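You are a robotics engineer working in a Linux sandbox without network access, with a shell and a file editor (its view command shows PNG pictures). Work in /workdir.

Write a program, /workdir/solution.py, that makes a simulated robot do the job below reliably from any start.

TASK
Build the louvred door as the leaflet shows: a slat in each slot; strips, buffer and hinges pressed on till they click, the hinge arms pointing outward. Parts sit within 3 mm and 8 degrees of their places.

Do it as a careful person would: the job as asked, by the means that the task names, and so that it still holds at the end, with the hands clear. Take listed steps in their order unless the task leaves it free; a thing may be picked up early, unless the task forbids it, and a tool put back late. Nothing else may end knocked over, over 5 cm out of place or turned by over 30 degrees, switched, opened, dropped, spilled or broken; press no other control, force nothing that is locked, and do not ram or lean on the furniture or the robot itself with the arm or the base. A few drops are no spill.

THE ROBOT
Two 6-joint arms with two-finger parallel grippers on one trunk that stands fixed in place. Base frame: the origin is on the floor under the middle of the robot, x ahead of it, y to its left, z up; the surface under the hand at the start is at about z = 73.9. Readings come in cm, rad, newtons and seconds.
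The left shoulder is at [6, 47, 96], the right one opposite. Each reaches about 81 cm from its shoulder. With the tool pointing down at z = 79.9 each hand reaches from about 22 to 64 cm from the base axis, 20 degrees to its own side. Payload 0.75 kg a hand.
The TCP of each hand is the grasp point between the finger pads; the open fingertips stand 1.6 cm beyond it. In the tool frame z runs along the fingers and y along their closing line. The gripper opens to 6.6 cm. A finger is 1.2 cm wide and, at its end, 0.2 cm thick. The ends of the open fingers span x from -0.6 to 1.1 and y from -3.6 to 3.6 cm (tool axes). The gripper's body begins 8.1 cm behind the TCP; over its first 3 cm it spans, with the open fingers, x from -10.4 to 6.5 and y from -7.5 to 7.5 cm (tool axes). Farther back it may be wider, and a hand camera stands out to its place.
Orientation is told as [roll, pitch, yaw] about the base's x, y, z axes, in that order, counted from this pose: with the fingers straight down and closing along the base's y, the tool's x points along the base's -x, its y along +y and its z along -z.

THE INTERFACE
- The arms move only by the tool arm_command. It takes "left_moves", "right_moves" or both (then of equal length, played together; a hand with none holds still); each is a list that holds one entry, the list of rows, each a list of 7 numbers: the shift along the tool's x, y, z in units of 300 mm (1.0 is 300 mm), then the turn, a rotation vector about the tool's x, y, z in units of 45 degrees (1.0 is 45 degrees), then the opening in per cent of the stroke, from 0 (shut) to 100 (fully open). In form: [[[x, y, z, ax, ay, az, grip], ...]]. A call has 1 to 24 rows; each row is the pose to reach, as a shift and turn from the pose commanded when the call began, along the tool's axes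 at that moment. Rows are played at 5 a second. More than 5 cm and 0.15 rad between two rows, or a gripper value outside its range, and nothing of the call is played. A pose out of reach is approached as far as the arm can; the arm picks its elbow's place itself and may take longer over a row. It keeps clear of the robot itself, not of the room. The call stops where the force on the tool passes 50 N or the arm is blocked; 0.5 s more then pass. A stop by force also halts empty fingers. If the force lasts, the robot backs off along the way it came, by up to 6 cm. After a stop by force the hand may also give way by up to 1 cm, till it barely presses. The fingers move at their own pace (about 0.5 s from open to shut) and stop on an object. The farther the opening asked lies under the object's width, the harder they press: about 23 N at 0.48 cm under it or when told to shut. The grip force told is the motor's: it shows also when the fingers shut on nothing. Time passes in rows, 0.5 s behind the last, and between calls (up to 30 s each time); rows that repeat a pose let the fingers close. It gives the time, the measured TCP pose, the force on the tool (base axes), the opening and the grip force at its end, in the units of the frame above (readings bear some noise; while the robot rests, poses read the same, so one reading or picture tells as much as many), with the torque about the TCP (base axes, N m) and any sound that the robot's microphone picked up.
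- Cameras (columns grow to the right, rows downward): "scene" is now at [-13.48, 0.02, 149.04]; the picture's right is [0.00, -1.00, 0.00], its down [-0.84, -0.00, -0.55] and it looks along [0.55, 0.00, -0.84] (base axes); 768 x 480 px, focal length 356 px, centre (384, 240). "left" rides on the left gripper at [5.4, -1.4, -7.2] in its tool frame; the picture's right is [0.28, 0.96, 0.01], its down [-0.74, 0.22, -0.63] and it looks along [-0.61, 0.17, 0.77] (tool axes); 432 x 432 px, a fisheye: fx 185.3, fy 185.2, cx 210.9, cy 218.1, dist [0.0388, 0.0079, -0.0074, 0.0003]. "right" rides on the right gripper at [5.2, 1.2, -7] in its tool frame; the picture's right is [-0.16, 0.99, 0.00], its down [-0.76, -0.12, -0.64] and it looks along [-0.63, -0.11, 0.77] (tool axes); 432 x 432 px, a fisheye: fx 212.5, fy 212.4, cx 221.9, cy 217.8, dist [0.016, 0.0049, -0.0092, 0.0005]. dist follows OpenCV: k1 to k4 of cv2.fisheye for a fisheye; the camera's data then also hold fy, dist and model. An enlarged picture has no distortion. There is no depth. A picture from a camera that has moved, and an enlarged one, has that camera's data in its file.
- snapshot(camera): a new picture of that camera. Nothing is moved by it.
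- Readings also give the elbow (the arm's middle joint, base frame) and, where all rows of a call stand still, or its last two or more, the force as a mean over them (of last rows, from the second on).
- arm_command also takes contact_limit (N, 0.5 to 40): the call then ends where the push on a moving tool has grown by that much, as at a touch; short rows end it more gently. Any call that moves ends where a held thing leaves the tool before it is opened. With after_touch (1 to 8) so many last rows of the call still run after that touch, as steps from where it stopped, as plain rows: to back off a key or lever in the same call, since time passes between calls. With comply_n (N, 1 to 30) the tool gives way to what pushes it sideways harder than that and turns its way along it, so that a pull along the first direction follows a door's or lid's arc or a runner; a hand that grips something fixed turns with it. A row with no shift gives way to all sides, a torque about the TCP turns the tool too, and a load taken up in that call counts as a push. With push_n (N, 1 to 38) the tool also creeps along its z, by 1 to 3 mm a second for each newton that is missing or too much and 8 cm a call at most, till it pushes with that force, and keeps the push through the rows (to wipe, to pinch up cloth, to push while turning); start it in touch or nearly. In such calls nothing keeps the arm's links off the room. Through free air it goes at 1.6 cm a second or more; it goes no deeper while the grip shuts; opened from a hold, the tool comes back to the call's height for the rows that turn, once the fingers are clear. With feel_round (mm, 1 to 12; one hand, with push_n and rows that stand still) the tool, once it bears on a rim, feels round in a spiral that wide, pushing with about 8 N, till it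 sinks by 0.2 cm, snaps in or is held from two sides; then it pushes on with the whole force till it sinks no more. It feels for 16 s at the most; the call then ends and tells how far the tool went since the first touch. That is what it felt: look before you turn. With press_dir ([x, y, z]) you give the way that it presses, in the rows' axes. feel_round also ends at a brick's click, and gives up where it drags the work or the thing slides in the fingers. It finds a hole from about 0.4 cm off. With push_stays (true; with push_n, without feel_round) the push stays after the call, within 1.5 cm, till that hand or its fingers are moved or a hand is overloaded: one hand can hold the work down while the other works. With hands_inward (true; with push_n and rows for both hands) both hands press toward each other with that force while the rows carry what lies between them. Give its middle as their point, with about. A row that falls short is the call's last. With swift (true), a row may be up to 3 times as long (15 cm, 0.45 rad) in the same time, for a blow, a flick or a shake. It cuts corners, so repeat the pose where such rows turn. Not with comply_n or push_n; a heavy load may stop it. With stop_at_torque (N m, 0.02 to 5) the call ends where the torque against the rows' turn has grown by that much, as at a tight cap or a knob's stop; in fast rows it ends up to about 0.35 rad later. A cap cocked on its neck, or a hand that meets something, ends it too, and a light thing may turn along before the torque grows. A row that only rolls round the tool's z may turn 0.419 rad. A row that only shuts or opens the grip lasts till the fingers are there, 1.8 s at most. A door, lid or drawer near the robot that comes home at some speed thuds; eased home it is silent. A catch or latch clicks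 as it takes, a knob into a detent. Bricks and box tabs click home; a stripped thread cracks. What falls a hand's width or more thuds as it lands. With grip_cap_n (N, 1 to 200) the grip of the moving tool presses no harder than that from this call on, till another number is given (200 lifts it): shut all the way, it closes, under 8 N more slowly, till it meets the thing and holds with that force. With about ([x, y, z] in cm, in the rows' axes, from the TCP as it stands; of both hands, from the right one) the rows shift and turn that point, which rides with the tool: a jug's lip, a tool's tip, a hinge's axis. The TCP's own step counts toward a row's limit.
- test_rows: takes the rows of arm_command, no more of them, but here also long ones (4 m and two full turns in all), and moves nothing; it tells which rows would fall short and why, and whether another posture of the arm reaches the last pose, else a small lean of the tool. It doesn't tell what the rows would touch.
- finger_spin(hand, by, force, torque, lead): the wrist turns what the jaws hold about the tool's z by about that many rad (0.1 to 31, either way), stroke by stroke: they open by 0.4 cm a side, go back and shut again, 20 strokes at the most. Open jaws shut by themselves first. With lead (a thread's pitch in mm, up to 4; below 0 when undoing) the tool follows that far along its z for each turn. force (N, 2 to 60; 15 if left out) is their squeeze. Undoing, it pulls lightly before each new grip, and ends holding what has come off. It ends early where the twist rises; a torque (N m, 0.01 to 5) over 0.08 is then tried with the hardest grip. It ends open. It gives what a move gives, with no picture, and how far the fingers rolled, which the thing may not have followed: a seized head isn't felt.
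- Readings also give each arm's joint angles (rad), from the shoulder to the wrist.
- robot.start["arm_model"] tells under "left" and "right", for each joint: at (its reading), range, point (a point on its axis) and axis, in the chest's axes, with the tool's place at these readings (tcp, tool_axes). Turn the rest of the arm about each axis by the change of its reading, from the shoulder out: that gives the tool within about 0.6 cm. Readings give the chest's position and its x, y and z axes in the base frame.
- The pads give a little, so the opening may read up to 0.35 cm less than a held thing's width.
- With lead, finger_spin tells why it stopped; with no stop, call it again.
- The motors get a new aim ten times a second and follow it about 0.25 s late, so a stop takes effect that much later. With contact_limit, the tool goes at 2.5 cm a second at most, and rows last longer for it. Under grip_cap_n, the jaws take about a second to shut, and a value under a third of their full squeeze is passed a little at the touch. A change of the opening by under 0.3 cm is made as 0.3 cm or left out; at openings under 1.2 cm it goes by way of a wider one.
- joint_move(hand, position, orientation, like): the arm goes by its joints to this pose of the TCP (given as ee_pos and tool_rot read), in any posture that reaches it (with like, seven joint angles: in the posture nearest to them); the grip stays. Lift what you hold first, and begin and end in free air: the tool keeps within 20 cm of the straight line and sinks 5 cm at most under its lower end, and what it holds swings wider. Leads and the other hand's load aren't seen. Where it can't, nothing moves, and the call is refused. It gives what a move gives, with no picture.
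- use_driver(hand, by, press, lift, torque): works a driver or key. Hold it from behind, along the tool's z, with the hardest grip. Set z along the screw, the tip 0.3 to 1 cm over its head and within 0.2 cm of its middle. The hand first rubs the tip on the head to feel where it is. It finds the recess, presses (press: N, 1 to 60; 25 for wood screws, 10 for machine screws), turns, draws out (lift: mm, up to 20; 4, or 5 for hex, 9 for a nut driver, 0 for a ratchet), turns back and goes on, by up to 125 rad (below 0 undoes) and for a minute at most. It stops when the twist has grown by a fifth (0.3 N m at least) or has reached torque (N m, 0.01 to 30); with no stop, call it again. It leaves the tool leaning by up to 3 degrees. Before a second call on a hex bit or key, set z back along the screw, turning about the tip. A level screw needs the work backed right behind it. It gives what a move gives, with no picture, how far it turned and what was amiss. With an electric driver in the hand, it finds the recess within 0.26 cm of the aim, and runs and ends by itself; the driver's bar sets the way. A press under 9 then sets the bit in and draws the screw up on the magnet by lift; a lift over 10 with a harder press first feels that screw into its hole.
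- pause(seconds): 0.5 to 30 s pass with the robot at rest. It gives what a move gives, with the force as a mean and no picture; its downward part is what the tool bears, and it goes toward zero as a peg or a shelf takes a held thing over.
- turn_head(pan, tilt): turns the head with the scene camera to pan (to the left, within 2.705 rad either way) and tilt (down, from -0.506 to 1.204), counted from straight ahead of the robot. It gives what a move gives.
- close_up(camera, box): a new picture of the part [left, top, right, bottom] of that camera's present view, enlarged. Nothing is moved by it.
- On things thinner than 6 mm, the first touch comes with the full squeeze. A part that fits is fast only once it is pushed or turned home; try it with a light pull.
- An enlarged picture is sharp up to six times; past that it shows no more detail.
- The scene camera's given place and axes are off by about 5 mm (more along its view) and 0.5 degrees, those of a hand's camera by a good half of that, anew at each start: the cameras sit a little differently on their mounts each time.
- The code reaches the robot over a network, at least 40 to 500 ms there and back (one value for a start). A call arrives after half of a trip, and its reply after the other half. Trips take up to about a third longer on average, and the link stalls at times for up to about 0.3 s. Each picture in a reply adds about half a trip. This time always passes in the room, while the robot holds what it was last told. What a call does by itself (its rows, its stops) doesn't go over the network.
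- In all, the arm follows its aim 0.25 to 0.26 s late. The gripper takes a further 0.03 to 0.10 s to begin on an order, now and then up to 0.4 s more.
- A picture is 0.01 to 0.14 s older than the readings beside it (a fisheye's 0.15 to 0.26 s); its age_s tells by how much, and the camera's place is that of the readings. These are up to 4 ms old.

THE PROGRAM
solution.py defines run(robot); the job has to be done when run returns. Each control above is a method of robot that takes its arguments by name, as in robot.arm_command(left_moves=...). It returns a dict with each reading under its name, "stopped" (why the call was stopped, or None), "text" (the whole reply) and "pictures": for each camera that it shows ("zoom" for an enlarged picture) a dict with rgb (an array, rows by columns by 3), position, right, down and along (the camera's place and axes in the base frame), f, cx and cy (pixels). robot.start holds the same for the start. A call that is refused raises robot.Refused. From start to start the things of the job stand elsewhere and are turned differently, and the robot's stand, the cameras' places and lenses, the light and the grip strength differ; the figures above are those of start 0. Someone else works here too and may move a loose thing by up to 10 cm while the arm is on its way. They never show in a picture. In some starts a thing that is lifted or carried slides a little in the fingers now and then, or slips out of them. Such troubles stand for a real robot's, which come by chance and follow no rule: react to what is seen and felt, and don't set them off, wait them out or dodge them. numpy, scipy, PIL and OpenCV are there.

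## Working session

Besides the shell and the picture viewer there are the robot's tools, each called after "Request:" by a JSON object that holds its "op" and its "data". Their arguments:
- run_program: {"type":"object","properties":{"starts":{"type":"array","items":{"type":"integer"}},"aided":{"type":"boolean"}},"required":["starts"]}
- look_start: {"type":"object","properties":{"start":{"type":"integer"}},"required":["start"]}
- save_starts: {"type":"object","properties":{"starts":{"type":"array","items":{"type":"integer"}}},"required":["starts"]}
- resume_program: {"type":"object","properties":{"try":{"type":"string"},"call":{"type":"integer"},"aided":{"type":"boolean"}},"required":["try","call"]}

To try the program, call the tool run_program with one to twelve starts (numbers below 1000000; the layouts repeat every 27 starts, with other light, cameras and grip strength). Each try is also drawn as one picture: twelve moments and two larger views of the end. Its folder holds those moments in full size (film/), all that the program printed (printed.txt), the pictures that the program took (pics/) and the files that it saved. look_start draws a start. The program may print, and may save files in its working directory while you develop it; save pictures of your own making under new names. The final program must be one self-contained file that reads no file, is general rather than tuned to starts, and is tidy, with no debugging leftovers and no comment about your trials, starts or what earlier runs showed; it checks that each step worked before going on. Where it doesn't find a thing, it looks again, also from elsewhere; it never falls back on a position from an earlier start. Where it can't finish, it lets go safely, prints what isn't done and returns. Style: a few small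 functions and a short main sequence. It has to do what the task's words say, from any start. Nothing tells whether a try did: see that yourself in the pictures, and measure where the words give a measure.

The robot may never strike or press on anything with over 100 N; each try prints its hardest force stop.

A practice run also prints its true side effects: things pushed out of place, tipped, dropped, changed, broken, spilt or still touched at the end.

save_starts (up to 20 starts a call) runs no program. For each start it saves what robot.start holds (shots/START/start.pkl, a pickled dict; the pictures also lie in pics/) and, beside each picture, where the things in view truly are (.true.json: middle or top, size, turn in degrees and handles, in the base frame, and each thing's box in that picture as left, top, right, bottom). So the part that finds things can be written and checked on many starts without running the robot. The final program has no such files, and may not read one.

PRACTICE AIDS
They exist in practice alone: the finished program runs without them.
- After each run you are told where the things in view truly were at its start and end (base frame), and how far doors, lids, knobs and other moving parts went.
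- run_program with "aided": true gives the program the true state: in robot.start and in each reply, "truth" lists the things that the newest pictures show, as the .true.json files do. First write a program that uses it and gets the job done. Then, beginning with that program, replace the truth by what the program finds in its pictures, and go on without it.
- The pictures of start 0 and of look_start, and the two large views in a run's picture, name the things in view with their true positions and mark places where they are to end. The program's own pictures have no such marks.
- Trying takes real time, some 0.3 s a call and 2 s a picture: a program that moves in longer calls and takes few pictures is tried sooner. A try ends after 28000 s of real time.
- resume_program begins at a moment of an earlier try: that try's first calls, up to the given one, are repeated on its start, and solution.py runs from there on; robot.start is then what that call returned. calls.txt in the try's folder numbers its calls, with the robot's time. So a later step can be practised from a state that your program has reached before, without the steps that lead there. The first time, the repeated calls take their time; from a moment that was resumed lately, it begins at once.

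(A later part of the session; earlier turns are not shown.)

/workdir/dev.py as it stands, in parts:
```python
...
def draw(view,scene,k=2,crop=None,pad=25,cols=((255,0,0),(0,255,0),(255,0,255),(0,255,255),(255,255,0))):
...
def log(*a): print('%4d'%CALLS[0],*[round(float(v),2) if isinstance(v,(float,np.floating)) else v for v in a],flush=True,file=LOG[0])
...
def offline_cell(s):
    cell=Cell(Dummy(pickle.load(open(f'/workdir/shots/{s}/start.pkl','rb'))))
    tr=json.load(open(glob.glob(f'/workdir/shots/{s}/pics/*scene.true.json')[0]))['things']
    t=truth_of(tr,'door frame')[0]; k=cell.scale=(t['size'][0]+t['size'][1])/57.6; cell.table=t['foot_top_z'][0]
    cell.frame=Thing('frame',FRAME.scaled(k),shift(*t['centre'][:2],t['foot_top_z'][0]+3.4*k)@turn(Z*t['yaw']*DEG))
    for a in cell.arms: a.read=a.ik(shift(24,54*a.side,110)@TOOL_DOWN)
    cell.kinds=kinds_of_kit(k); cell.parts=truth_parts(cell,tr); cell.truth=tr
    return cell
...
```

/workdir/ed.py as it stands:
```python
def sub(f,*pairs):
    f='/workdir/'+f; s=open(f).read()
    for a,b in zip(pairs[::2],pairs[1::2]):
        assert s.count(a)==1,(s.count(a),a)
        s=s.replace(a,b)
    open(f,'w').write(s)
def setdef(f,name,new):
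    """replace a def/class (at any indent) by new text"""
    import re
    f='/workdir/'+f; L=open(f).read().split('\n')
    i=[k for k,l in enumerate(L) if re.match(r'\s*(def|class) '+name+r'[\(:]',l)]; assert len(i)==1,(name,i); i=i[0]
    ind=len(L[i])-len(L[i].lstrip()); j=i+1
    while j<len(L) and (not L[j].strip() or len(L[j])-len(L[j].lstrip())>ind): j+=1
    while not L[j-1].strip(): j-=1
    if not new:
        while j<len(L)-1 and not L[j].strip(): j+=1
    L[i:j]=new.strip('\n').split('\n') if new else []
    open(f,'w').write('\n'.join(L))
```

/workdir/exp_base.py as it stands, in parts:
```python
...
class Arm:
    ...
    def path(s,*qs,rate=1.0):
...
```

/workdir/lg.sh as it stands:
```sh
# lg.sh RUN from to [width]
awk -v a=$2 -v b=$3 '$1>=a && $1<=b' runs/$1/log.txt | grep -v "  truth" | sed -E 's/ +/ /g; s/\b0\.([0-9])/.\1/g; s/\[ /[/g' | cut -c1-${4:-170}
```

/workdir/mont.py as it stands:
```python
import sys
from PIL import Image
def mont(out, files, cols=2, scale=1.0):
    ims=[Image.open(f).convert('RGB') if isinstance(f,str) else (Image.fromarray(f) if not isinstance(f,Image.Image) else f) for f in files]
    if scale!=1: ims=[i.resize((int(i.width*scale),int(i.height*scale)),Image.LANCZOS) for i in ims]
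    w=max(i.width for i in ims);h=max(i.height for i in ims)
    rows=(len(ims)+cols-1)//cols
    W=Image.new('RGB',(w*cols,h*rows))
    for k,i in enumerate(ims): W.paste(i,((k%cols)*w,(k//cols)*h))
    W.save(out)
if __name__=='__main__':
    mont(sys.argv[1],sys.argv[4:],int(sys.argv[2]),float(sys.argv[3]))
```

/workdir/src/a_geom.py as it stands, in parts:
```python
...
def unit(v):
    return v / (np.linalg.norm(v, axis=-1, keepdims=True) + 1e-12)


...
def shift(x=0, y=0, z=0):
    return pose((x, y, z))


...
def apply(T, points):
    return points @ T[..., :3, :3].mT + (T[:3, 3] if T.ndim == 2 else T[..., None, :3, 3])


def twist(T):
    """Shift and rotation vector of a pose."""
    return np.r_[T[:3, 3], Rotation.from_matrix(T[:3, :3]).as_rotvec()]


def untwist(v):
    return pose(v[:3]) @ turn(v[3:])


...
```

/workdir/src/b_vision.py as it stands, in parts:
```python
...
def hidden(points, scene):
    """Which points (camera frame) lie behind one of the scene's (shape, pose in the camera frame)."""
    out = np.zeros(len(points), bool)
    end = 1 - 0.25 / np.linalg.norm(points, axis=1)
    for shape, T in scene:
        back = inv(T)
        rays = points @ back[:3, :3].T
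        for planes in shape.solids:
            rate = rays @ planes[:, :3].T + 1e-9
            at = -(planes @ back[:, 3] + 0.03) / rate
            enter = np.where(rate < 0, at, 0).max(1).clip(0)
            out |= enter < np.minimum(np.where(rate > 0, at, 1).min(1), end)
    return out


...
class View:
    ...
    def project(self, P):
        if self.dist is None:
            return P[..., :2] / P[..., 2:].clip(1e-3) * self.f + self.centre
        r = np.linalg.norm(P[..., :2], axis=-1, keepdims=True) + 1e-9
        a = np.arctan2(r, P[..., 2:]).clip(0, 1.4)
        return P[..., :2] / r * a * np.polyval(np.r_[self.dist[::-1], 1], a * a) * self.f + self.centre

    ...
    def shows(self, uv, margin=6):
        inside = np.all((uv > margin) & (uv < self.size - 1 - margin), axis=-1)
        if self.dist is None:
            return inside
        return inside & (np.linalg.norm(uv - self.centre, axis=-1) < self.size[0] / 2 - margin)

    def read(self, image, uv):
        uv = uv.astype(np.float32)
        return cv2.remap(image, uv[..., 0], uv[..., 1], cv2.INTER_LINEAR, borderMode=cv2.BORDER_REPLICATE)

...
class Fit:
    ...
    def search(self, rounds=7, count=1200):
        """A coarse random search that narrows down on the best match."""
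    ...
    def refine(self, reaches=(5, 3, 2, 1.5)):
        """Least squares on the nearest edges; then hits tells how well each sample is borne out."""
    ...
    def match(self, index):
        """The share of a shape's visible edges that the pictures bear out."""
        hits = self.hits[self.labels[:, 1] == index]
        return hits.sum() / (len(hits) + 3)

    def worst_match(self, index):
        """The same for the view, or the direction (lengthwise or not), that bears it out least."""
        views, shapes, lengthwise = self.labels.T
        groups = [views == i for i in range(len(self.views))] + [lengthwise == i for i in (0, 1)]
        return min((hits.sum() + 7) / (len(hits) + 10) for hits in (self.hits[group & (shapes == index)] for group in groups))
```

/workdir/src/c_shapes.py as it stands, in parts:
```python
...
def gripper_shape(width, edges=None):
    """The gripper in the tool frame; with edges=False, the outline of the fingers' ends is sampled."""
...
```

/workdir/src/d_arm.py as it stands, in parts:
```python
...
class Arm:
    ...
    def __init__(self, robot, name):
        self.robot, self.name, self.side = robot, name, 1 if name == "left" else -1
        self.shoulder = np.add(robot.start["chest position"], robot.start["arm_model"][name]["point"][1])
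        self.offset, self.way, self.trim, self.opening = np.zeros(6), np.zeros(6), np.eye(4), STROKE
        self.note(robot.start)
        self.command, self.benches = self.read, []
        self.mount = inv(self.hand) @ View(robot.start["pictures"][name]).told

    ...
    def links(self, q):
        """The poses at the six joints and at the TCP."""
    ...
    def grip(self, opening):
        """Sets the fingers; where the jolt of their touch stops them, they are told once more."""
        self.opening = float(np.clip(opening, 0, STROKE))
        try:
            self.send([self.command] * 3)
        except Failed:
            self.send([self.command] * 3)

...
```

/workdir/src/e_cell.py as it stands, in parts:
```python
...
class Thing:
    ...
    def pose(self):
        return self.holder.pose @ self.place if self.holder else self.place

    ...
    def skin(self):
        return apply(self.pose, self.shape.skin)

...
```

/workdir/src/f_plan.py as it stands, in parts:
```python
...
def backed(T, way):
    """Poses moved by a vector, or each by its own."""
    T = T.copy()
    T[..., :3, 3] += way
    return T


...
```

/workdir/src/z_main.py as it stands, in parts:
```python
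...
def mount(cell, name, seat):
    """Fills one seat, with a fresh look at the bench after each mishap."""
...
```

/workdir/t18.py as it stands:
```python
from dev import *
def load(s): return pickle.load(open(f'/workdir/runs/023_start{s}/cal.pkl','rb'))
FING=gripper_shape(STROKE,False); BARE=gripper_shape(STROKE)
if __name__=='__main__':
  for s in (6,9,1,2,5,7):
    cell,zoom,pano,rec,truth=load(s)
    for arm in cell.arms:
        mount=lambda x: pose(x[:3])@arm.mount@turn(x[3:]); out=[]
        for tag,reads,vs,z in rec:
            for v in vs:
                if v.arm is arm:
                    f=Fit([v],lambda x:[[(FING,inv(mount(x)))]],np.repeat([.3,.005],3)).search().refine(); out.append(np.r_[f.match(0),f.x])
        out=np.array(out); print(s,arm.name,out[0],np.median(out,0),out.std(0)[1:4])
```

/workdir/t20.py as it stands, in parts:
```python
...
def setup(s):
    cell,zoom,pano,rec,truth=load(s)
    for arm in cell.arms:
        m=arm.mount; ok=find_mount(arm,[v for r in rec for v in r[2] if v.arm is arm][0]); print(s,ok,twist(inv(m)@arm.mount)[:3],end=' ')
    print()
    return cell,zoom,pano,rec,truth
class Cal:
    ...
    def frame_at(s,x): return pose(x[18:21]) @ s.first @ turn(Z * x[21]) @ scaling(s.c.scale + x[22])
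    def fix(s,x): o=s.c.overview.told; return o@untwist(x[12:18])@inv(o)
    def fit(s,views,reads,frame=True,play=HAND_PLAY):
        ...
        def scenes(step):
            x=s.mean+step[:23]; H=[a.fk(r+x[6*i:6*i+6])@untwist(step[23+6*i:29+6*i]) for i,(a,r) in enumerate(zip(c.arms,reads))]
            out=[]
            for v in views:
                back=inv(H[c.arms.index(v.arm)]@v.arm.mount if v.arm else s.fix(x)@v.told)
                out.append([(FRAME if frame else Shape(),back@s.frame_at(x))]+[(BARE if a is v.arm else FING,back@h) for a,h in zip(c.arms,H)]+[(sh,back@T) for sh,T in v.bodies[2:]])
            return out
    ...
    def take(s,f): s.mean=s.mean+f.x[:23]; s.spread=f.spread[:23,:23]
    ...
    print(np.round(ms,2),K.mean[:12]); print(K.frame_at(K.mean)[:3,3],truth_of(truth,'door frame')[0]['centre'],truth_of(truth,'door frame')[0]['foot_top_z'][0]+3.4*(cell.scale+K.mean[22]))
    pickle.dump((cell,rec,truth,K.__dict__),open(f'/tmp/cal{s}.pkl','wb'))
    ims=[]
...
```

View /workdir/v/m.jpg

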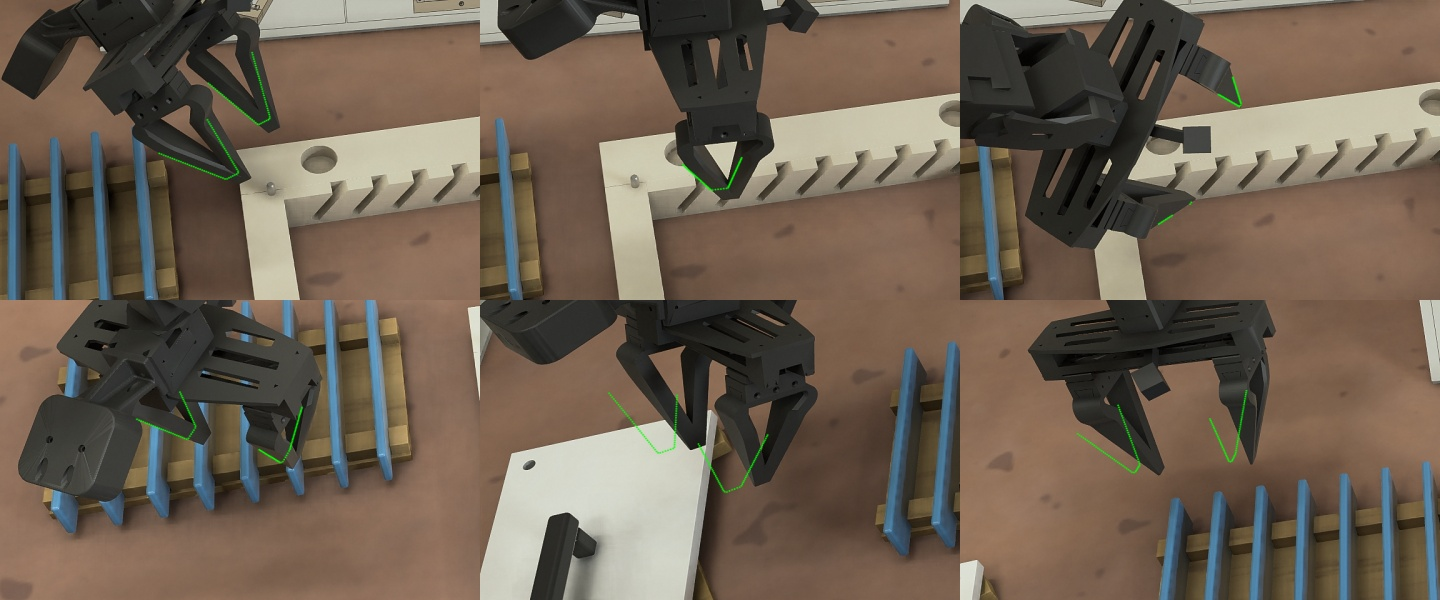

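```bash
cd /workdir && cat > t21.py <<'E'
from t20 import *
s=int(sys.argv[1]); cell,zoom,pano,rec,truth=setup(s); parked=[a.read for a in cell.arms]
print(cell.arms[0].shoulder,cell.arms[1].shoulder); st=pickle.load(open(f'shots/{s}/start.pkl','rb')); print(st['chest position'],st['chest axes'])
K=Cal(cell); K.take(K.fit([zoom],parked))
for tag,reads,vs,z in rec:
    fs=[K.fit([z],reads,False) for _ in range(3)]; f=max(fs,key=lambda f:f.score); i=cell.arms.index(vs[0].arm)+1; print('%d/%d'%(100*f.match(i),(f.labels[:,1]==i).sum()),end=' ')
    if f.match(i)>.75 and (f.labels[:,1]==i).sum()>50: K.take(f)
print(); print(K.mean)
for tag,reads,vs,z in rec:
    if tag=='frame':
        f=K.fit(vs+[z],reads); print('%d %d'%(100*f.match(0),100*f.worst_match(0)),f.z@f.z); K.take(f)
print(K.mean)
E
python t21.py 6
```

```text
6 True [ 0.107 -0.374  0.913] 6 True [-0.099  0.443  0.23 ] 
[ 5.99 47.01 96.01] [  5.99 -46.99  96.01]
[-0.01, 0.01, 96.01] [[1.0, 0.0, 0.0], [0.0, 1.0, 0.0], [0.0, 0.0, 1.0]]
91/129 0/0 93/109 88/134 80/69 84/66 79/111 81/134 91/134 24/1 76/108 94/69 49/5 64/122 77/106 0/0 93/134 76/122 85/134 17/7 84/130 60/28 90/58 82/134 84/131 
[-0.004  0.002  0.007 -0.009 -0.03  -0.004 -0.034  0.001 -0.001  0.046  0.048 -0.033 -0.379  0.177 -0.715 -0.007  0.014  0.012 -0.982 -0.808 -0.248 -0.017  0.004]
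41 30 14.041355671491797
46 38 31.35643500209859
52 34 17.623900165371566
47 29 22.518676151667492
57 38 18.971739932526106
47 33 4.709815121250464
87 84 10.194543881701588
88 86 10.320895072172865
80 78 3.3446899614335446
83 79 5.390542951310344
87 83 6.813773792770512
81 76 12.520759703582831
[-0.004 -0.007  0.013 -0.007 -0.028 -0.005 -0.033  0.003 -0.003  0.049  0.044 -0.036 -0.462  0.185 -0.757 -0.006  0.013  0.012 -1.148 -0.635  0.046 -0.017  0.   ]
```

```bash
cd /workdir && cat > t22.py <<'E'
from t20 import *
s=int(sys.argv[1]); cell,zoom,pano,rec,truth=setup(s); parked=[a.read for a in cell.arms]
K=Cal(cell); K.take(K.fit([zoom],parked))
for tag,reads,vs,z in rec:
    fs=[K.fit([z],reads,False) for _ in range(3)]; f=max(fs,key=lambda f:f.score); i=cell.arms.index(vs[0].arm)+1
    if f.match(i)>.75 and (f.labels[:,1]==i).sum()>50: K.take(f)
for tag,reads,vs,z in rec:
    if tag=='frame' and vs[0].arm.name=='right': K.take(K.fit(vs+[z],reads))
a=cell.arms[0]; ims=[]
for tag,reads,vs,z in rec[:6]:
    v=vs[0]; E=a.fk(reads[0]+K.mean[:6])@a.mount
    f=max([Fit([v],lambda x:[[(FRAME,inv(E@untwist(x))@K.frame_at(K.mean)),(BARE,inv(a.mount))]],np.repeat([.6,.02],3)).search().refine().refine() for _ in range(3)],key=lambda f:f.score)
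    print(f.match(0),f.x,twist(inv(a.fk(reads[0]))@v.told),v.f); ims.append(draw(v,[f.scenes(0*f.x)[0][0],(FING,inv(a.mount))],1.8))
cv2.imwrite('v/m.jpg',np.hstack(ims[:2])[...,::-1])
E
python t22.py 6
```

```text
6 True [ 0.107 -0.374  0.913] 6 True [-0.099  0.443  0.23 ] 
0.7831995635927119 [-0.047  0.424 -2.076 -0.006 -0.007  0.002] [ 5.106 -1.21  -7.121 -0.442 -0.448  1.248] [206.1 206. ]
0.7677119012130418 [-0.257  0.354 -2.093 -0.005  0.001  0.008] [ 5.063 -1.219 -7.19  -0.445 -0.451  1.248] [206.1 206. ]
0.836031490407687 [-0.053  0.247 -2.181 -0.005 -0.002  0.008] [ 5.072 -1.144 -7.177 -0.445 -0.45   1.246] [206.1 206. ]
0.7983271013069756 [ 0.202  0.526 -2.1    0.002 -0.004  0.007] [ 5.12  -1.166 -7.202 -0.442 -0.45   1.248] [206.1 206. ]
0.8480347312644235 [ 0.283  0.619 -1.982 -0.001 -0.007  0.001] [ 5.087 -1.216 -7.22  -0.442 -0.45   1.246] [206.1 206. ]
0.8748838092631633 [ 0.139  0.46  -2.071 -0.001 -0.002  0.006] [ 5.119 -1.165 -7.132 -0.444 -0.45   1.249] [206.1 206. ]
```

View /workdir/v/m.jpg

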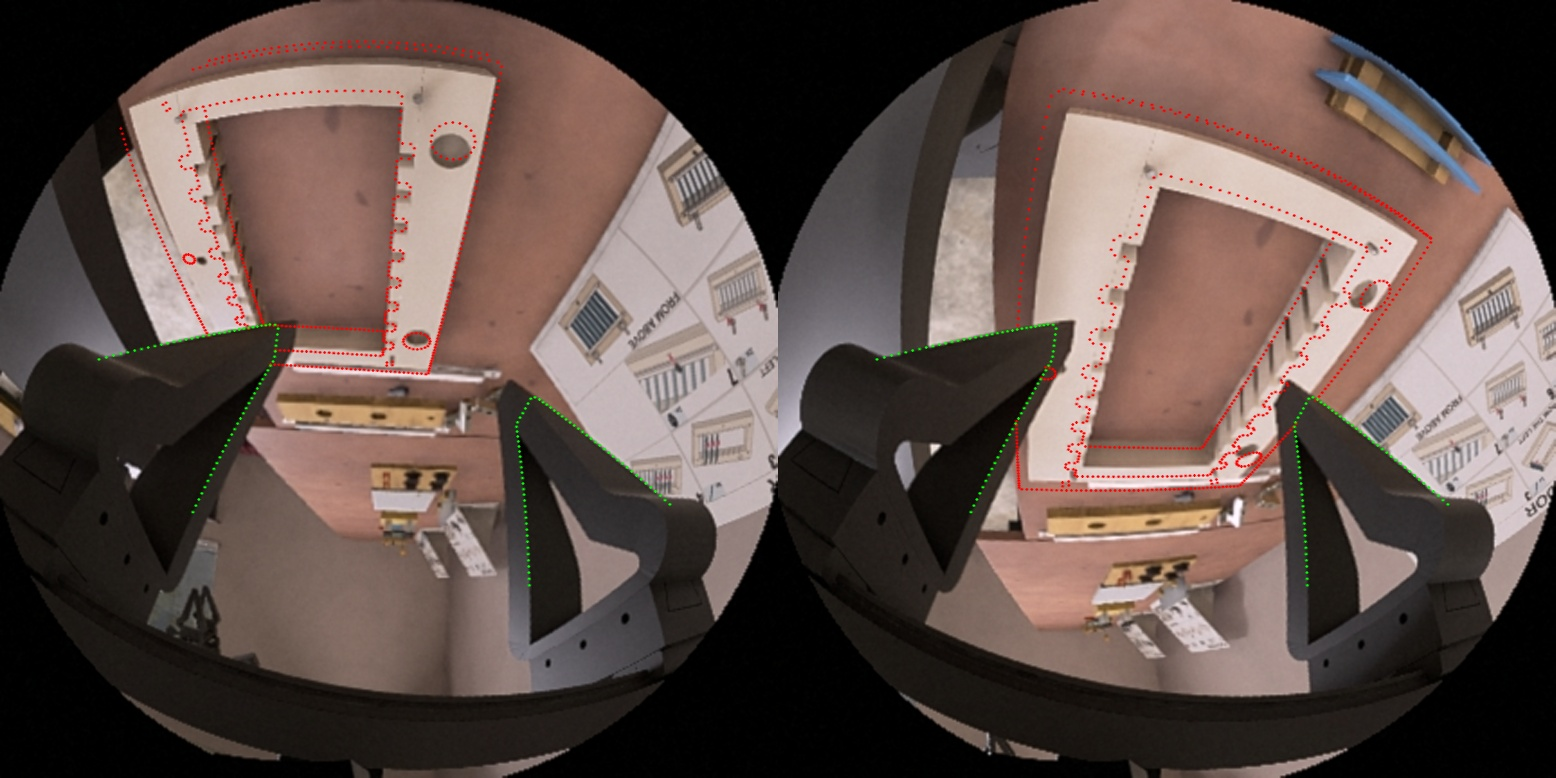

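```bash
cd /workdir && cat > t19.py <<'E'
from t18 import *
cell,zoom,pano,rec,truth=load(6); arm=cell.arms[0]; v=rec[0][2][0]; fs=[]
for z in np.linspace(-1.6,1.6,9):
    first=arm.mount@shift(z=z)
    f=Fit([v],lambda x,first=first:[[(FING,inv(first@untwist(x)))]],MOUNT_ERROR).search().refine(); print('%.1f %.2f'%(z,f.match(0)),f.x); fs.append(f)
cv2.imwrite('v/m.jpg',np.hstack([draw(v,f.scenes(f.x)[0],2)[300:700] for f in (fs[0],fs[1])])[...,::-1])
E
python t19.py
```

```text
-1.6 0.00 [0. 0. 0. 0. 0. 0.]
-1.2 0.00 [0. 0. 0. 0. 0. 0.]
-0.8 0.00 [0. 0. 0. 0. 0. 0.]
-0.4 0.68 [-0.003 -0.042 -0.154 -0.003  0.002 -0.003]
0.0 0.73 [-0.169 -0.24   0.223 -0.     0.003 -0.014]
0.4 0.81 [ 0.109 -0.368  0.498 -0.001  0.001 -0.   ]
0.8 0.81 [ 0.107 -0.374  0.113 -0.001  0.001 -0.   ]
1.2 0.81 [ 0.105 -0.379 -0.274 -0.001  0.002 -0.   ]
1.6 0.81 [ 0.103 -0.384 -0.662 -0.002  0.002 -0.   ]
```

View /workdir/v/m.jpg

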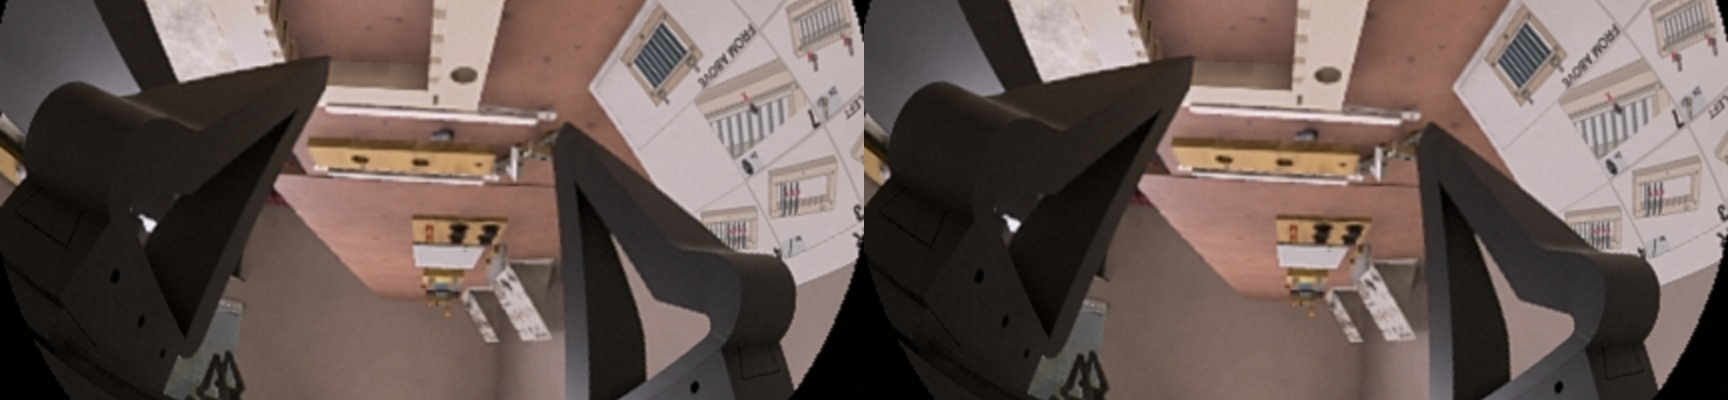

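```bash
cd /workdir && python - <<'E'
from ed import *
sub('src/b_vision.py','''            enter = np.where(rate < 0, at, 0).max(1).clip(0)
            out |= enter < np.minimum(np.where(rate > 0, at, 1).min(1), end)
''','''            enter = np.where(rate < 0, at, 0).max(1)
            out |= (enter > 0) & (enter < np.minimum(np.where(rate > 0, at, 1).min(1), end))
''')
E
python t19.py | head -4; python - <<'E'
import cv2,numpy as np
a=cv2.imread('/workdir/runs/022_start9/f0826_pick.jpg'); b=cv2.imread('/workdir/runs/022_start9/f0820_about.jpg'); print(a.shape,b.shape)
def red(im):
    m=(im[...,2]>200)&(im[...,1]<90)&(im[...,0]<90); y,x=np.nonzero(m); c=int(np.median(x)),int(np.median(y)); return cv2.resize(cv2.getRectSubPix(im,(200,200),c),(320,320),interpolation=cv2.INTER_CUBIC)
cv2.imwrite('/workdir/v/m.jpg',np.hstack([red(a[:,:864]),red(a[:,864:]),red(b[:,:864]),red(b[:,864:1728]),red(b[:,1728:])]))
E
sh lg.sh 022_start9 831 990 250 | grep -E "pick|err|TEXT"|cut -c1-150
```

```text
-1.6 0.94 [ 0.11   0.106  0.528 -0.003 -0.     0.005]
-1.2 0.94 [ 0.108  0.1    0.144 -0.003  0.     0.005]
-0.8 0.94 [ 0.106  0.095 -0.241 -0.003  0.001  0.005]
-0.4 0.94 [ 0.104  0.09  -0.626 -0.003  0.001  0.005]
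(864, 2246, 3) (864, 3110, 3)
 847 pick right w1.7 at [0. 0. .8] z[.2 -.7 -.7] x[-.2 .7 -.7] 3.92 0 [0. 0. 0.]
 853 look pick [.55] 42/66 13/32 w48 like .41 [-.04 .12 -.24 -0. -0. 0. ]
 856 TEXT ['stopped in row 2 (right hand): the force on the tool passed its limit at 57 N (the readings are from after the stop); the commanded pose i
 873 pick right w1.7 at [0. 0. .8] z[.2 -.7 -.7] x[-.2 .7 -.7] 4.14 0 [0. 0. 0.]
 878 look pick [.53] 43/66 17/45 w43 like .47 [-.07 .04 .1 -0. -0. 0. ]
 882 TEXT ['stopped in row 2 (right hand): the force on the tool passed its limit at 68 N (the readings are from after the stop); the commanded pose i
 901 pick right w1.7 at [0. 0. .8] z[.2 -.7 -.7] x[-.2 .7 -.7] 4.83 0 [0. 0. 0.]
 907 look pick [.57] 53/66 11/45 w34 like .43 [-.1 .2 -.11 -0. -0. .01]
 925 pick right w1.7 at [0. 0. .8] z[.2 -.7 -.7] x[-.2 .7 -.7] 6.4 0 [0. 0. 0.]
 932 look pick [.52] 46/66 8/36 w32 like .49 [-.04 .15 -.17 -0. -0. .01]
 950 pick right w1.7 at [0. 0. .8] z[.2 -.7 -.7] x[-.2 .7 -.7] 3.73 0 [0. 0. 0.]
 955 look pick [.6] 48/66 14/37 w45 like .49 [-.03 .03 .07 -0. -0. -0. ]
 959 TEXT ['stopped in row 3 (right hand): the force on the tool passed its limit at 64 N (the readings are from after the stop); the commanded pose i
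 977 pick right w1.7 at [0. 0. .8] z[.2 -.7 -.7] x[-.2 .7 -.7] 4.14 0 [0. 0. 0.]
 984 look pick [.49] 38/66 19/50 w44 like .47 [-.07 .06 .11 -0. -0. .01]
 988 TEXT ['stopped in row 2 (right hand): the force on the tool passed its limit at 67 N (the readings are from after the stop); the commanded pose i
numpy/_core/fromnumeric.py:3860: RuntimeWarning: Mean of empty slice.
  return _methods._mean(a, axis=axis, dtype=dtype,
numpy/_core/_methods.py:144: RuntimeWarning: invalid value encountered in scalar divide
  ret = ret.dtype.type(ret / rcount)
Traceback (most recent call last):
  File "<stdin>", line 5, in <module>
  File "<stdin>", line 4, in red
ValueError: cannot convert float NaN to integer
```

View /workdir/v/m.jpg

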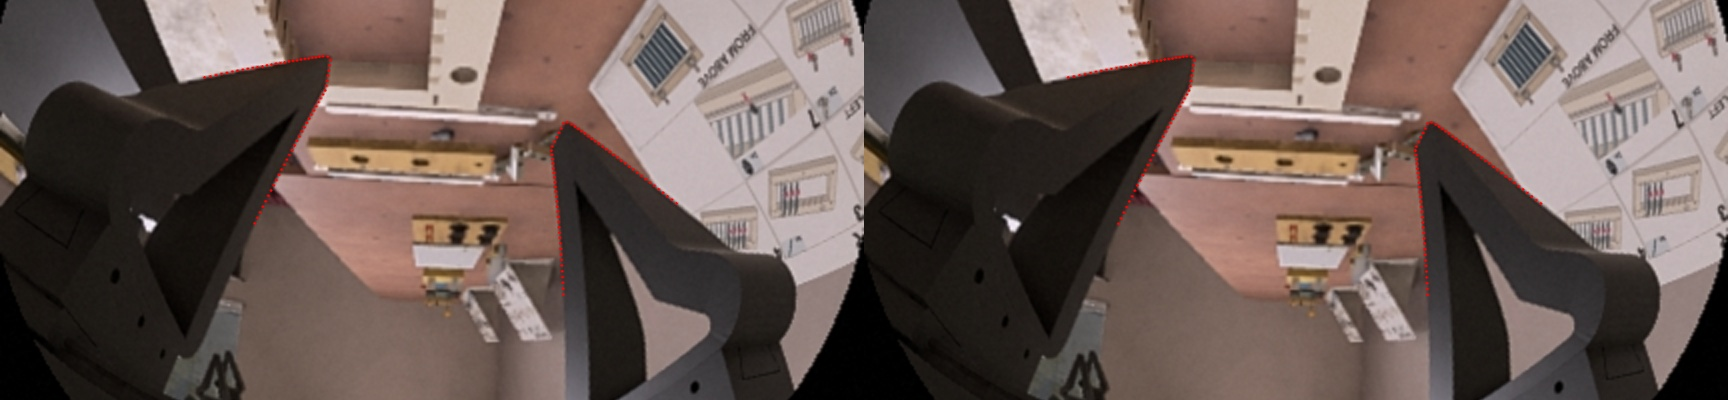

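```bash
cd /workdir && python mont.py v/m.jpg 1 0.7 runs/022_start9/f0826_pick.jpg
```

```text
(no output)
```

View /workdir/v/m.jpg

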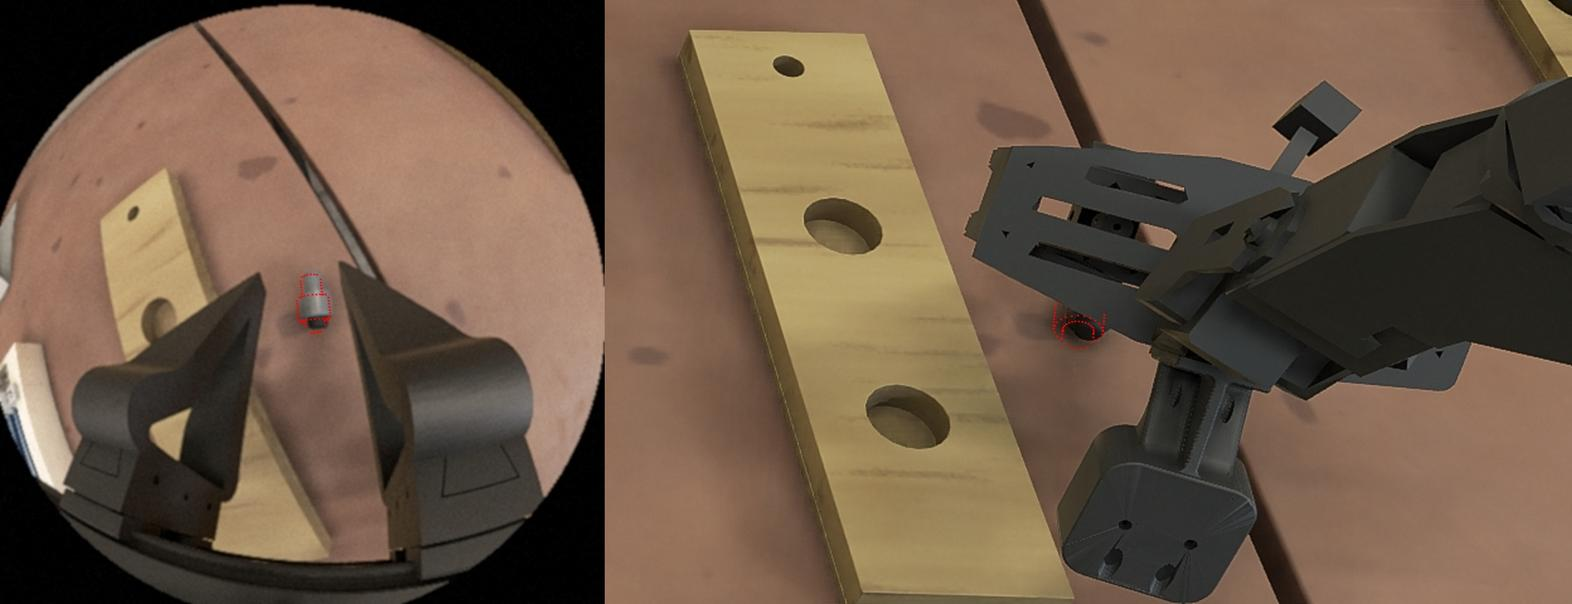

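```bash
cd /workdir && cat > t17.py <<'E'
from dev import *
def jac(a,q):
    L=a.links(q); p=L[-1][:3,3]
    return np.array([np.r_[np.cross(T[:3,:3]@ax,(p-T[:3,3])/100),T[:3,:3]@ax] for T,ax in zip(L,AXES)]).T
cell,views,loose=pickle.load(open('runs/022_start9/k0907_bad.pkl','rb')); a=cell.arms[1]; part=next(iter(loose))
H=backed(a.hand,-4*Z); q=a.ik(H); print(q,H,cell.table,part.pose); print(np.linalg.inv(jac(a,q).T)[:3])
S=apply(H,gripper_shape(3.1).skin); i=np.argsort(S[:,2])[[0,4,8,12,16,20,24]]; print(np.c_[S[i,2]-cell.table,gripper_shape(3.1).skin[i]])
E
python t17.py; grep -A1 "^ 830" runs/022_start9/log.txt | grep -o "('buffer[^)]*)"; sed -n '826,832p' runs/022_start9/calls.txt; ls runs/022_start9/film
```

```text
[-0.03   0.527  2.355 -2.683  0.573 -0.132] [[  0.632  -0.375   0.679  47.558]
 [ -0.27   -0.927  -0.26  -53.049]
 [  0.727  -0.019  -0.687  76.254]
 [  0.      0.      0.      1.   ]] 74.61642990302812 [[  0.032  -0.372  -0.928  49.177]
 [  0.006  -0.928   0.372 -53.622]
 [ -0.999  -0.018  -0.027  75.364]
 [  0.      0.      0.      1.   ]]
[[ 0.109  1.01  -3.659  1.959 -2.363 -2.207]
 [ 3.574 -0.031  0.111  4.677  0.479 -1.456]
 [ 0.    -3.794  0.792  2.058 -2.693 -2.449]]
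[[  0.362  -0.17    1.745   1.63 ]
 [  0.61   -0.379   2.006   1.04 ]
 [  0.717   0.315   1.57    1.63 ]
 [  0.859  -0.587   2.266   0.45 ]
 [  1.013 -10.5     0.    -10.2  ]
 [  1.07    0.8     1.57    1.63 ]
 [  1.204  -0.796  -2.527  -0.14 ]]
('buffer', [48.8, -53.2, 75.4], -118.0, 91)
826 1440.1 s close_up
827 1442.2 s arm_command
828 1443.8 s arm_command
829 1445.3 s arm_command
830 1446.5 s arm_command
831 1448.7 s arm_command
832 1453.7 s arm_command
00_0s.png
01_45s.png
02_97s.png
03_199s.png
04_316s.png
05_492s.png
06_674s.png
07_830s.png
08_1028s.png
09_1389s.png
10_1603s.png
11_1796s.png
```

```bash
cd /workdir && python t20.py 9 6 1 2 5 7 | grep -v "^fr" | cut -c1-200; cat > t23.py <<'E'
from t20 import *
best=[]
for s in (9,6,1,2,5,7):
    cell,rec,truth,d=pickle.load(open(f'/tmp/cal{s}.pkl','rb')); K=Cal(cell); K.__dict__.update(d)
    for tag,reads,vs,z in rec:
        for v in vs:
            i=cell.arms.index(v.arm); T=inv(K.fix(K.mean)@z.told)@v.arm.fk(reads[i]+K.mean[6*i:6*i+6]); e=unit(inv(T)[:3,3])
            best.append((e,z,T))
pickle.dump(best,open('/tmp/grip.pkl','wb'))
E
python t23.py; cat > t24.py <<'E'
from dev import *
best=pickle.load(open('/tmp/grip.pkl','rb'))
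def ov(z,T):
    im=z.rgb.copy(); im=(255*(im/255.)**.6).astype(np.uint8)
    for h in gripper_shape(6.6).hulls: cv2.polylines(im,[cv2.convexHull(z.project(apply(T,h)).round().astype(np.int32))],True,(255,0,0),1)
    return im
ok=[b for b in best if b[1].shows(b[1].project(apply(b[2],np.array([[-11,0,-10.],[6,0,-7]]))),0).all()]; print(len(ok))
side=sorted(ok,key=lambda b:-abs(b[0][1]))[:4]; print([b[0] for b in side])
ims=[ov(*b[1:]) for b in side]
cv2.imwrite('v/m.jpg',np.vstack([np.hstack(ims[:2]),np.hstack(ims[2:])])[...,::-1])
E
python t24.py
```

```text
9 True [ 0.036 -0.031 -0.3  ] 9 True [ 0.101 -0.103  0.105] 
[0.73 0.84 0.85 0.84 0.87 0.83 0.81 0.81 0.74 0.82 0.79 0.73] [ 0.004 -0.007  0.006 -0.042 -0.04   0.038  0.008  0.001  0.001 -0.046 -0.005  0.008]
[47.333 -8.59  78.094] [47.0, -8.0, 76.9] 78.16283105286398
6 True [ 0.108  0.1   -1.056] 6 True [-0.099  0.443  0.23 ] 
[0.8  0.79 0.86 0.8  0.85 0.88 0.86 0.86 0.79 0.8  0.84 0.81] [-0.003 -0.003  0.009 -0.009 -0.027 -0.002 -0.029  0.004 -0.009  0.051  0.046 -0.034]
[38.354 -6.956 77.98 ] [38.4, -6.8, 76.6] 77.8773413123764
1 True [0.195 0.135 0.422] 1 True [-0.182 -0.106 -0.344] 
[0.9  0.88 0.88 0.87 0.87 0.88 0.83 0.83 0.78 0.76 0.81 0.83] [ 0.001 -0.002  0.002 -0.023 -0.006  0.02  -0.032 -0.002 -0.004  0.077  0.045  0.041]
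[39.596 12.191 77.562] [39.7, 12.3, 76.3] 77.43281977880966
2 True [ 0.188 -0.217 -0.37 ] 2 True [-0.159  0.227 -0.005] 
[0.8  0.79 0.88 0.86 0.8  0.7  0.73 0.84 0.68 0.72 0.76 0.7 ] [ 0.021 -0.003 -0.005 -0.048  0.012  0.082 -0.004 -0.009  0.004  0.019 -0.019  0.032]
[40.839 -3.053 78.452] [40.6, -3.1, 77.1] 78.30374260176531
5 True [ 0.01   0.134 -0.444] 5 True [-0.127  0.07   0.097] 
[0.83 0.82 0.88 0.88 0.8  0.84 0.87 0.86 0.85 0.89 0.89 0.89] [-0.009  0.003 -0.001  0.014 -0.031  0.002  0.005  0.003  0.    -0.027 -0.012 -0.04 ]
[41.687  8.672 77.218] [41.3, 8.8, 76.3] 77.40604845482419
7 True [0.304 0.153 0.157] 7 True [ 0.112 -0.402  0.018] 
[0.83 0.87 0.81 0.79 0.85 0.83 0.8  0.75 0.77 0.85 0.72 0.84] [-0.003  0.001 -0.005  0.033  0.041  0.072  0.01  -0.004 -0.001  0.006 -0.014  0.025]
[38.275  2.09  77.943] [38.5, 1.7, 76.7] 77.7977469512214
71
[array([-0.375, -0.925, -0.063]), array([ 0.071,  0.859, -0.507]), array([ 0.248, -0.833, -0.495]), array([-0.217,  0.831, -0.512])]
```

View /workdir/v/m.jpg

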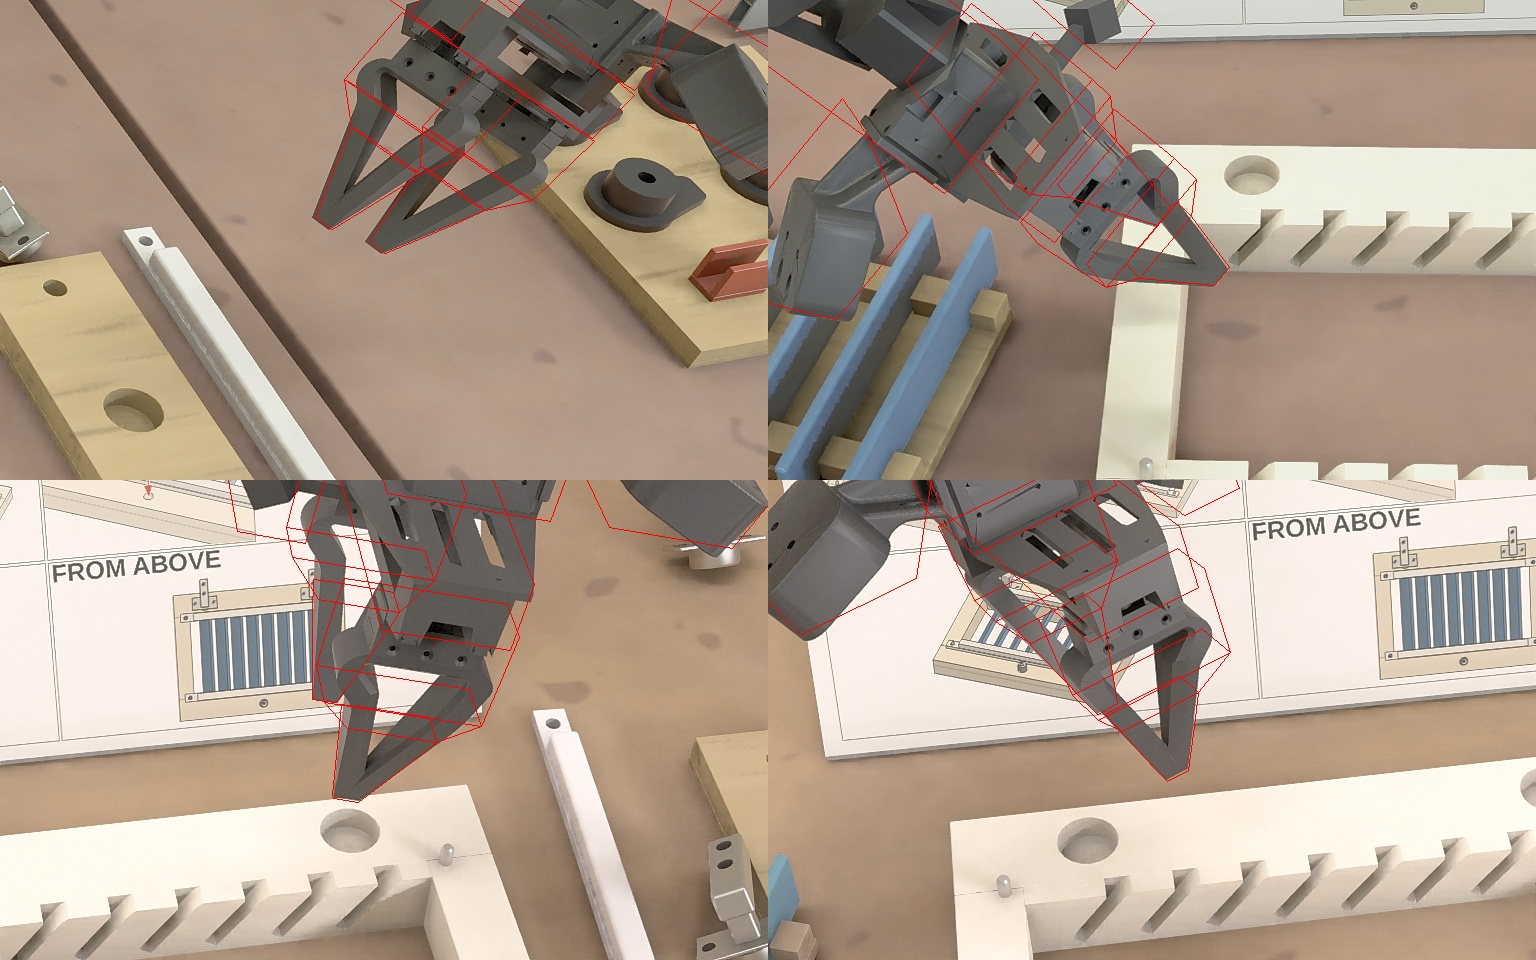

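```bash
cd /workdir && ls runs/022_start1/pics | sed -n '1,6p;500,503p'; cat > t25.py <<'E'
from dev import *
import re
rows=[]
for s in (0,1,2,3,4,5,7,8,9):
    d=f'runs/022_start{s}'; cell=pickle.load(open(sorted(glob.glob(d+'/cell*.pkl'))[0],'rb'))
    calls=[l.split() for l in open(d+'/calls.txt')]; calls=[int(c[0]) for c in calls if c[0].isdigit() and c[3] in('snapshot','close_up')]
    pics=sorted([p for p in glob.glob(d+'/pics/*.json') if 'true' not in p],key=lambda p:int(os.path.basename(p).split('_')[0]))
    pics=pics[len(pics)-len(calls):]; P=dict(zip(calls,pics)); L=open(d+'/log.txt').read().split('\n'); errs=[]
    for l in L:
        if '=====' in l: name=l.split()[2]
        if ' err ' in l: errs.append(np.linalg.norm([float(v) for v in l.split('[')[1].split()[:3]]))
        if 'look in' in l:
            c=int(l.split()[0]); j=json.load(open(P[c-1])); a=cell.arms['right' in P[c-1]]
            T=pose(j['position'],Rotation.from_matrix(np.c_[j['right'],j['down'],j['along']]).as_matrix())@inv(a.mount); q=a.ik(T)
            rows.append((s,c,name,a.name,q,errs[-3:]))
rows.sort(key=lambda r:-sum(r[5][1:]))
for r in rows[:22]: print(*r[:4],r[4].round(2),np.round(r[5],2))
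q=np.array([r[4] for r in rows]); e=np.array([r[5] for r in rows])
for k in (2,4):
    o=np.argsort(q[:,k]); print(k,[(q[i,k].mean().round(2).item(),e[i,1:].mean().round(2).item()) for i in np.array_split(o,8)])
E
python t25.py
```

```text
000_left.json
000_left.png
000_right.json
000_right.png
000_scene.json
000_scene.png
759_left.png
761_right.json
761_right.png
762_zoom.json
5 555 hinge right [ 0.63  1.11  0.67  0.54  1.14 -1.17] [0.15 0.53 0.74]
8 627 strip right [0.66 0.96 1.   0.58 0.93 1.96] [0.03 0.39 0.48]
1 517 strip right [ 1.11  1.13  0.57 -0.32  1.27 -2.08] [0.42 0.46 0.39]
4 548 strip right [ 0.82  0.75  1.25 -0.01  1.13 -2.44] [0.22 0.4  0.45]
0 702 hinge left [-0.82  0.9   1.19  0.99  0.57 -1.33] [0.18 0.12 0.67]
8 730 hinge left [-0.73  0.97  0.87  0.16  1.1  -0.77] [0.23 0.48 0.29]
1 209 slat left [-0.44  1.05  0.94 -0.71  1.51 -2.01] [0.2  0.58 0.16]
9 644 strip right [ 0.54  1.07  0.66  0.28  1.32 -1.05] [0.21 0.18 0.53]
1 534 strip right [ 1.12  1.18  0.51 -0.32  1.31 -2.09] [0.36 0.54 0.17]
8 293 slat right [0.7  0.72 1.54 0.88 0.63 0.07] [0.27 0.36 0.31]
1 436 strip right [ 1.11  1.09  0.68 -0.32  1.23 -2.06] [0.73 0.36 0.3 ]
4 381 slat left [-0.68  1.04  0.94 -0.96  1.28  0.89] [0.55 0.19 0.45]
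3 374 slat right [ 0.71  0.92  1.16  0.89  1.12 -0.89] [0.13 0.23 0.4 ]
1 568 strip right [ 1.12  1.19  0.47 -0.36  1.3  -2.09] [0.18 0.46 0.16]
8 778 hinge right [ 0.7   0.85  1.1  -0.16  1.01  0.82] [0.62 0.3  0.32]
7 641 strip right [0.81 0.97 0.89 0.18 1.07 2.48] [0.41 0.38 0.24]
9 740 hinge left [-0.87  1.09  0.79  0.87  0.87 -1.33] [0.02 0.51 0.11]
2 538 slat right [0.88 0.87 1.17 0.39 0.52 0.56] [0.24 0.38 0.24]
1 773 hinge right [ 1.2   1.2   0.7   0.81  0.4  -1.13] [0.22 0.34 0.27]
3 412 slat left [-0.68  1.07  0.88 -0.74  1.57  1.21] [0.45 0.2  0.36]
0 582 strip right [ 0.95  0.94  0.93  0.05  1.26 -0.41] [0.27 0.44 0.12]
0 804 buffer right [ 1.26  0.74  1.58 -1.12  0.8   2.  ] [0.29 0.27 0.29]
2 [(0.67, 0.28), (0.92, 0.24), (1.11, 0.19), (1.27, 0.19), (1.4, 0.16), (1.54, 0.17), (1.67, 0.13), (1.87, 0.13)]
4 [(0.47, 0.16), (0.61, 0.18), (0.73, 0.15), (0.8, 0.15), (0.87, 0.16), (1.07, 0.22), (1.24, 0.28), (1.49, 0.2)]
```

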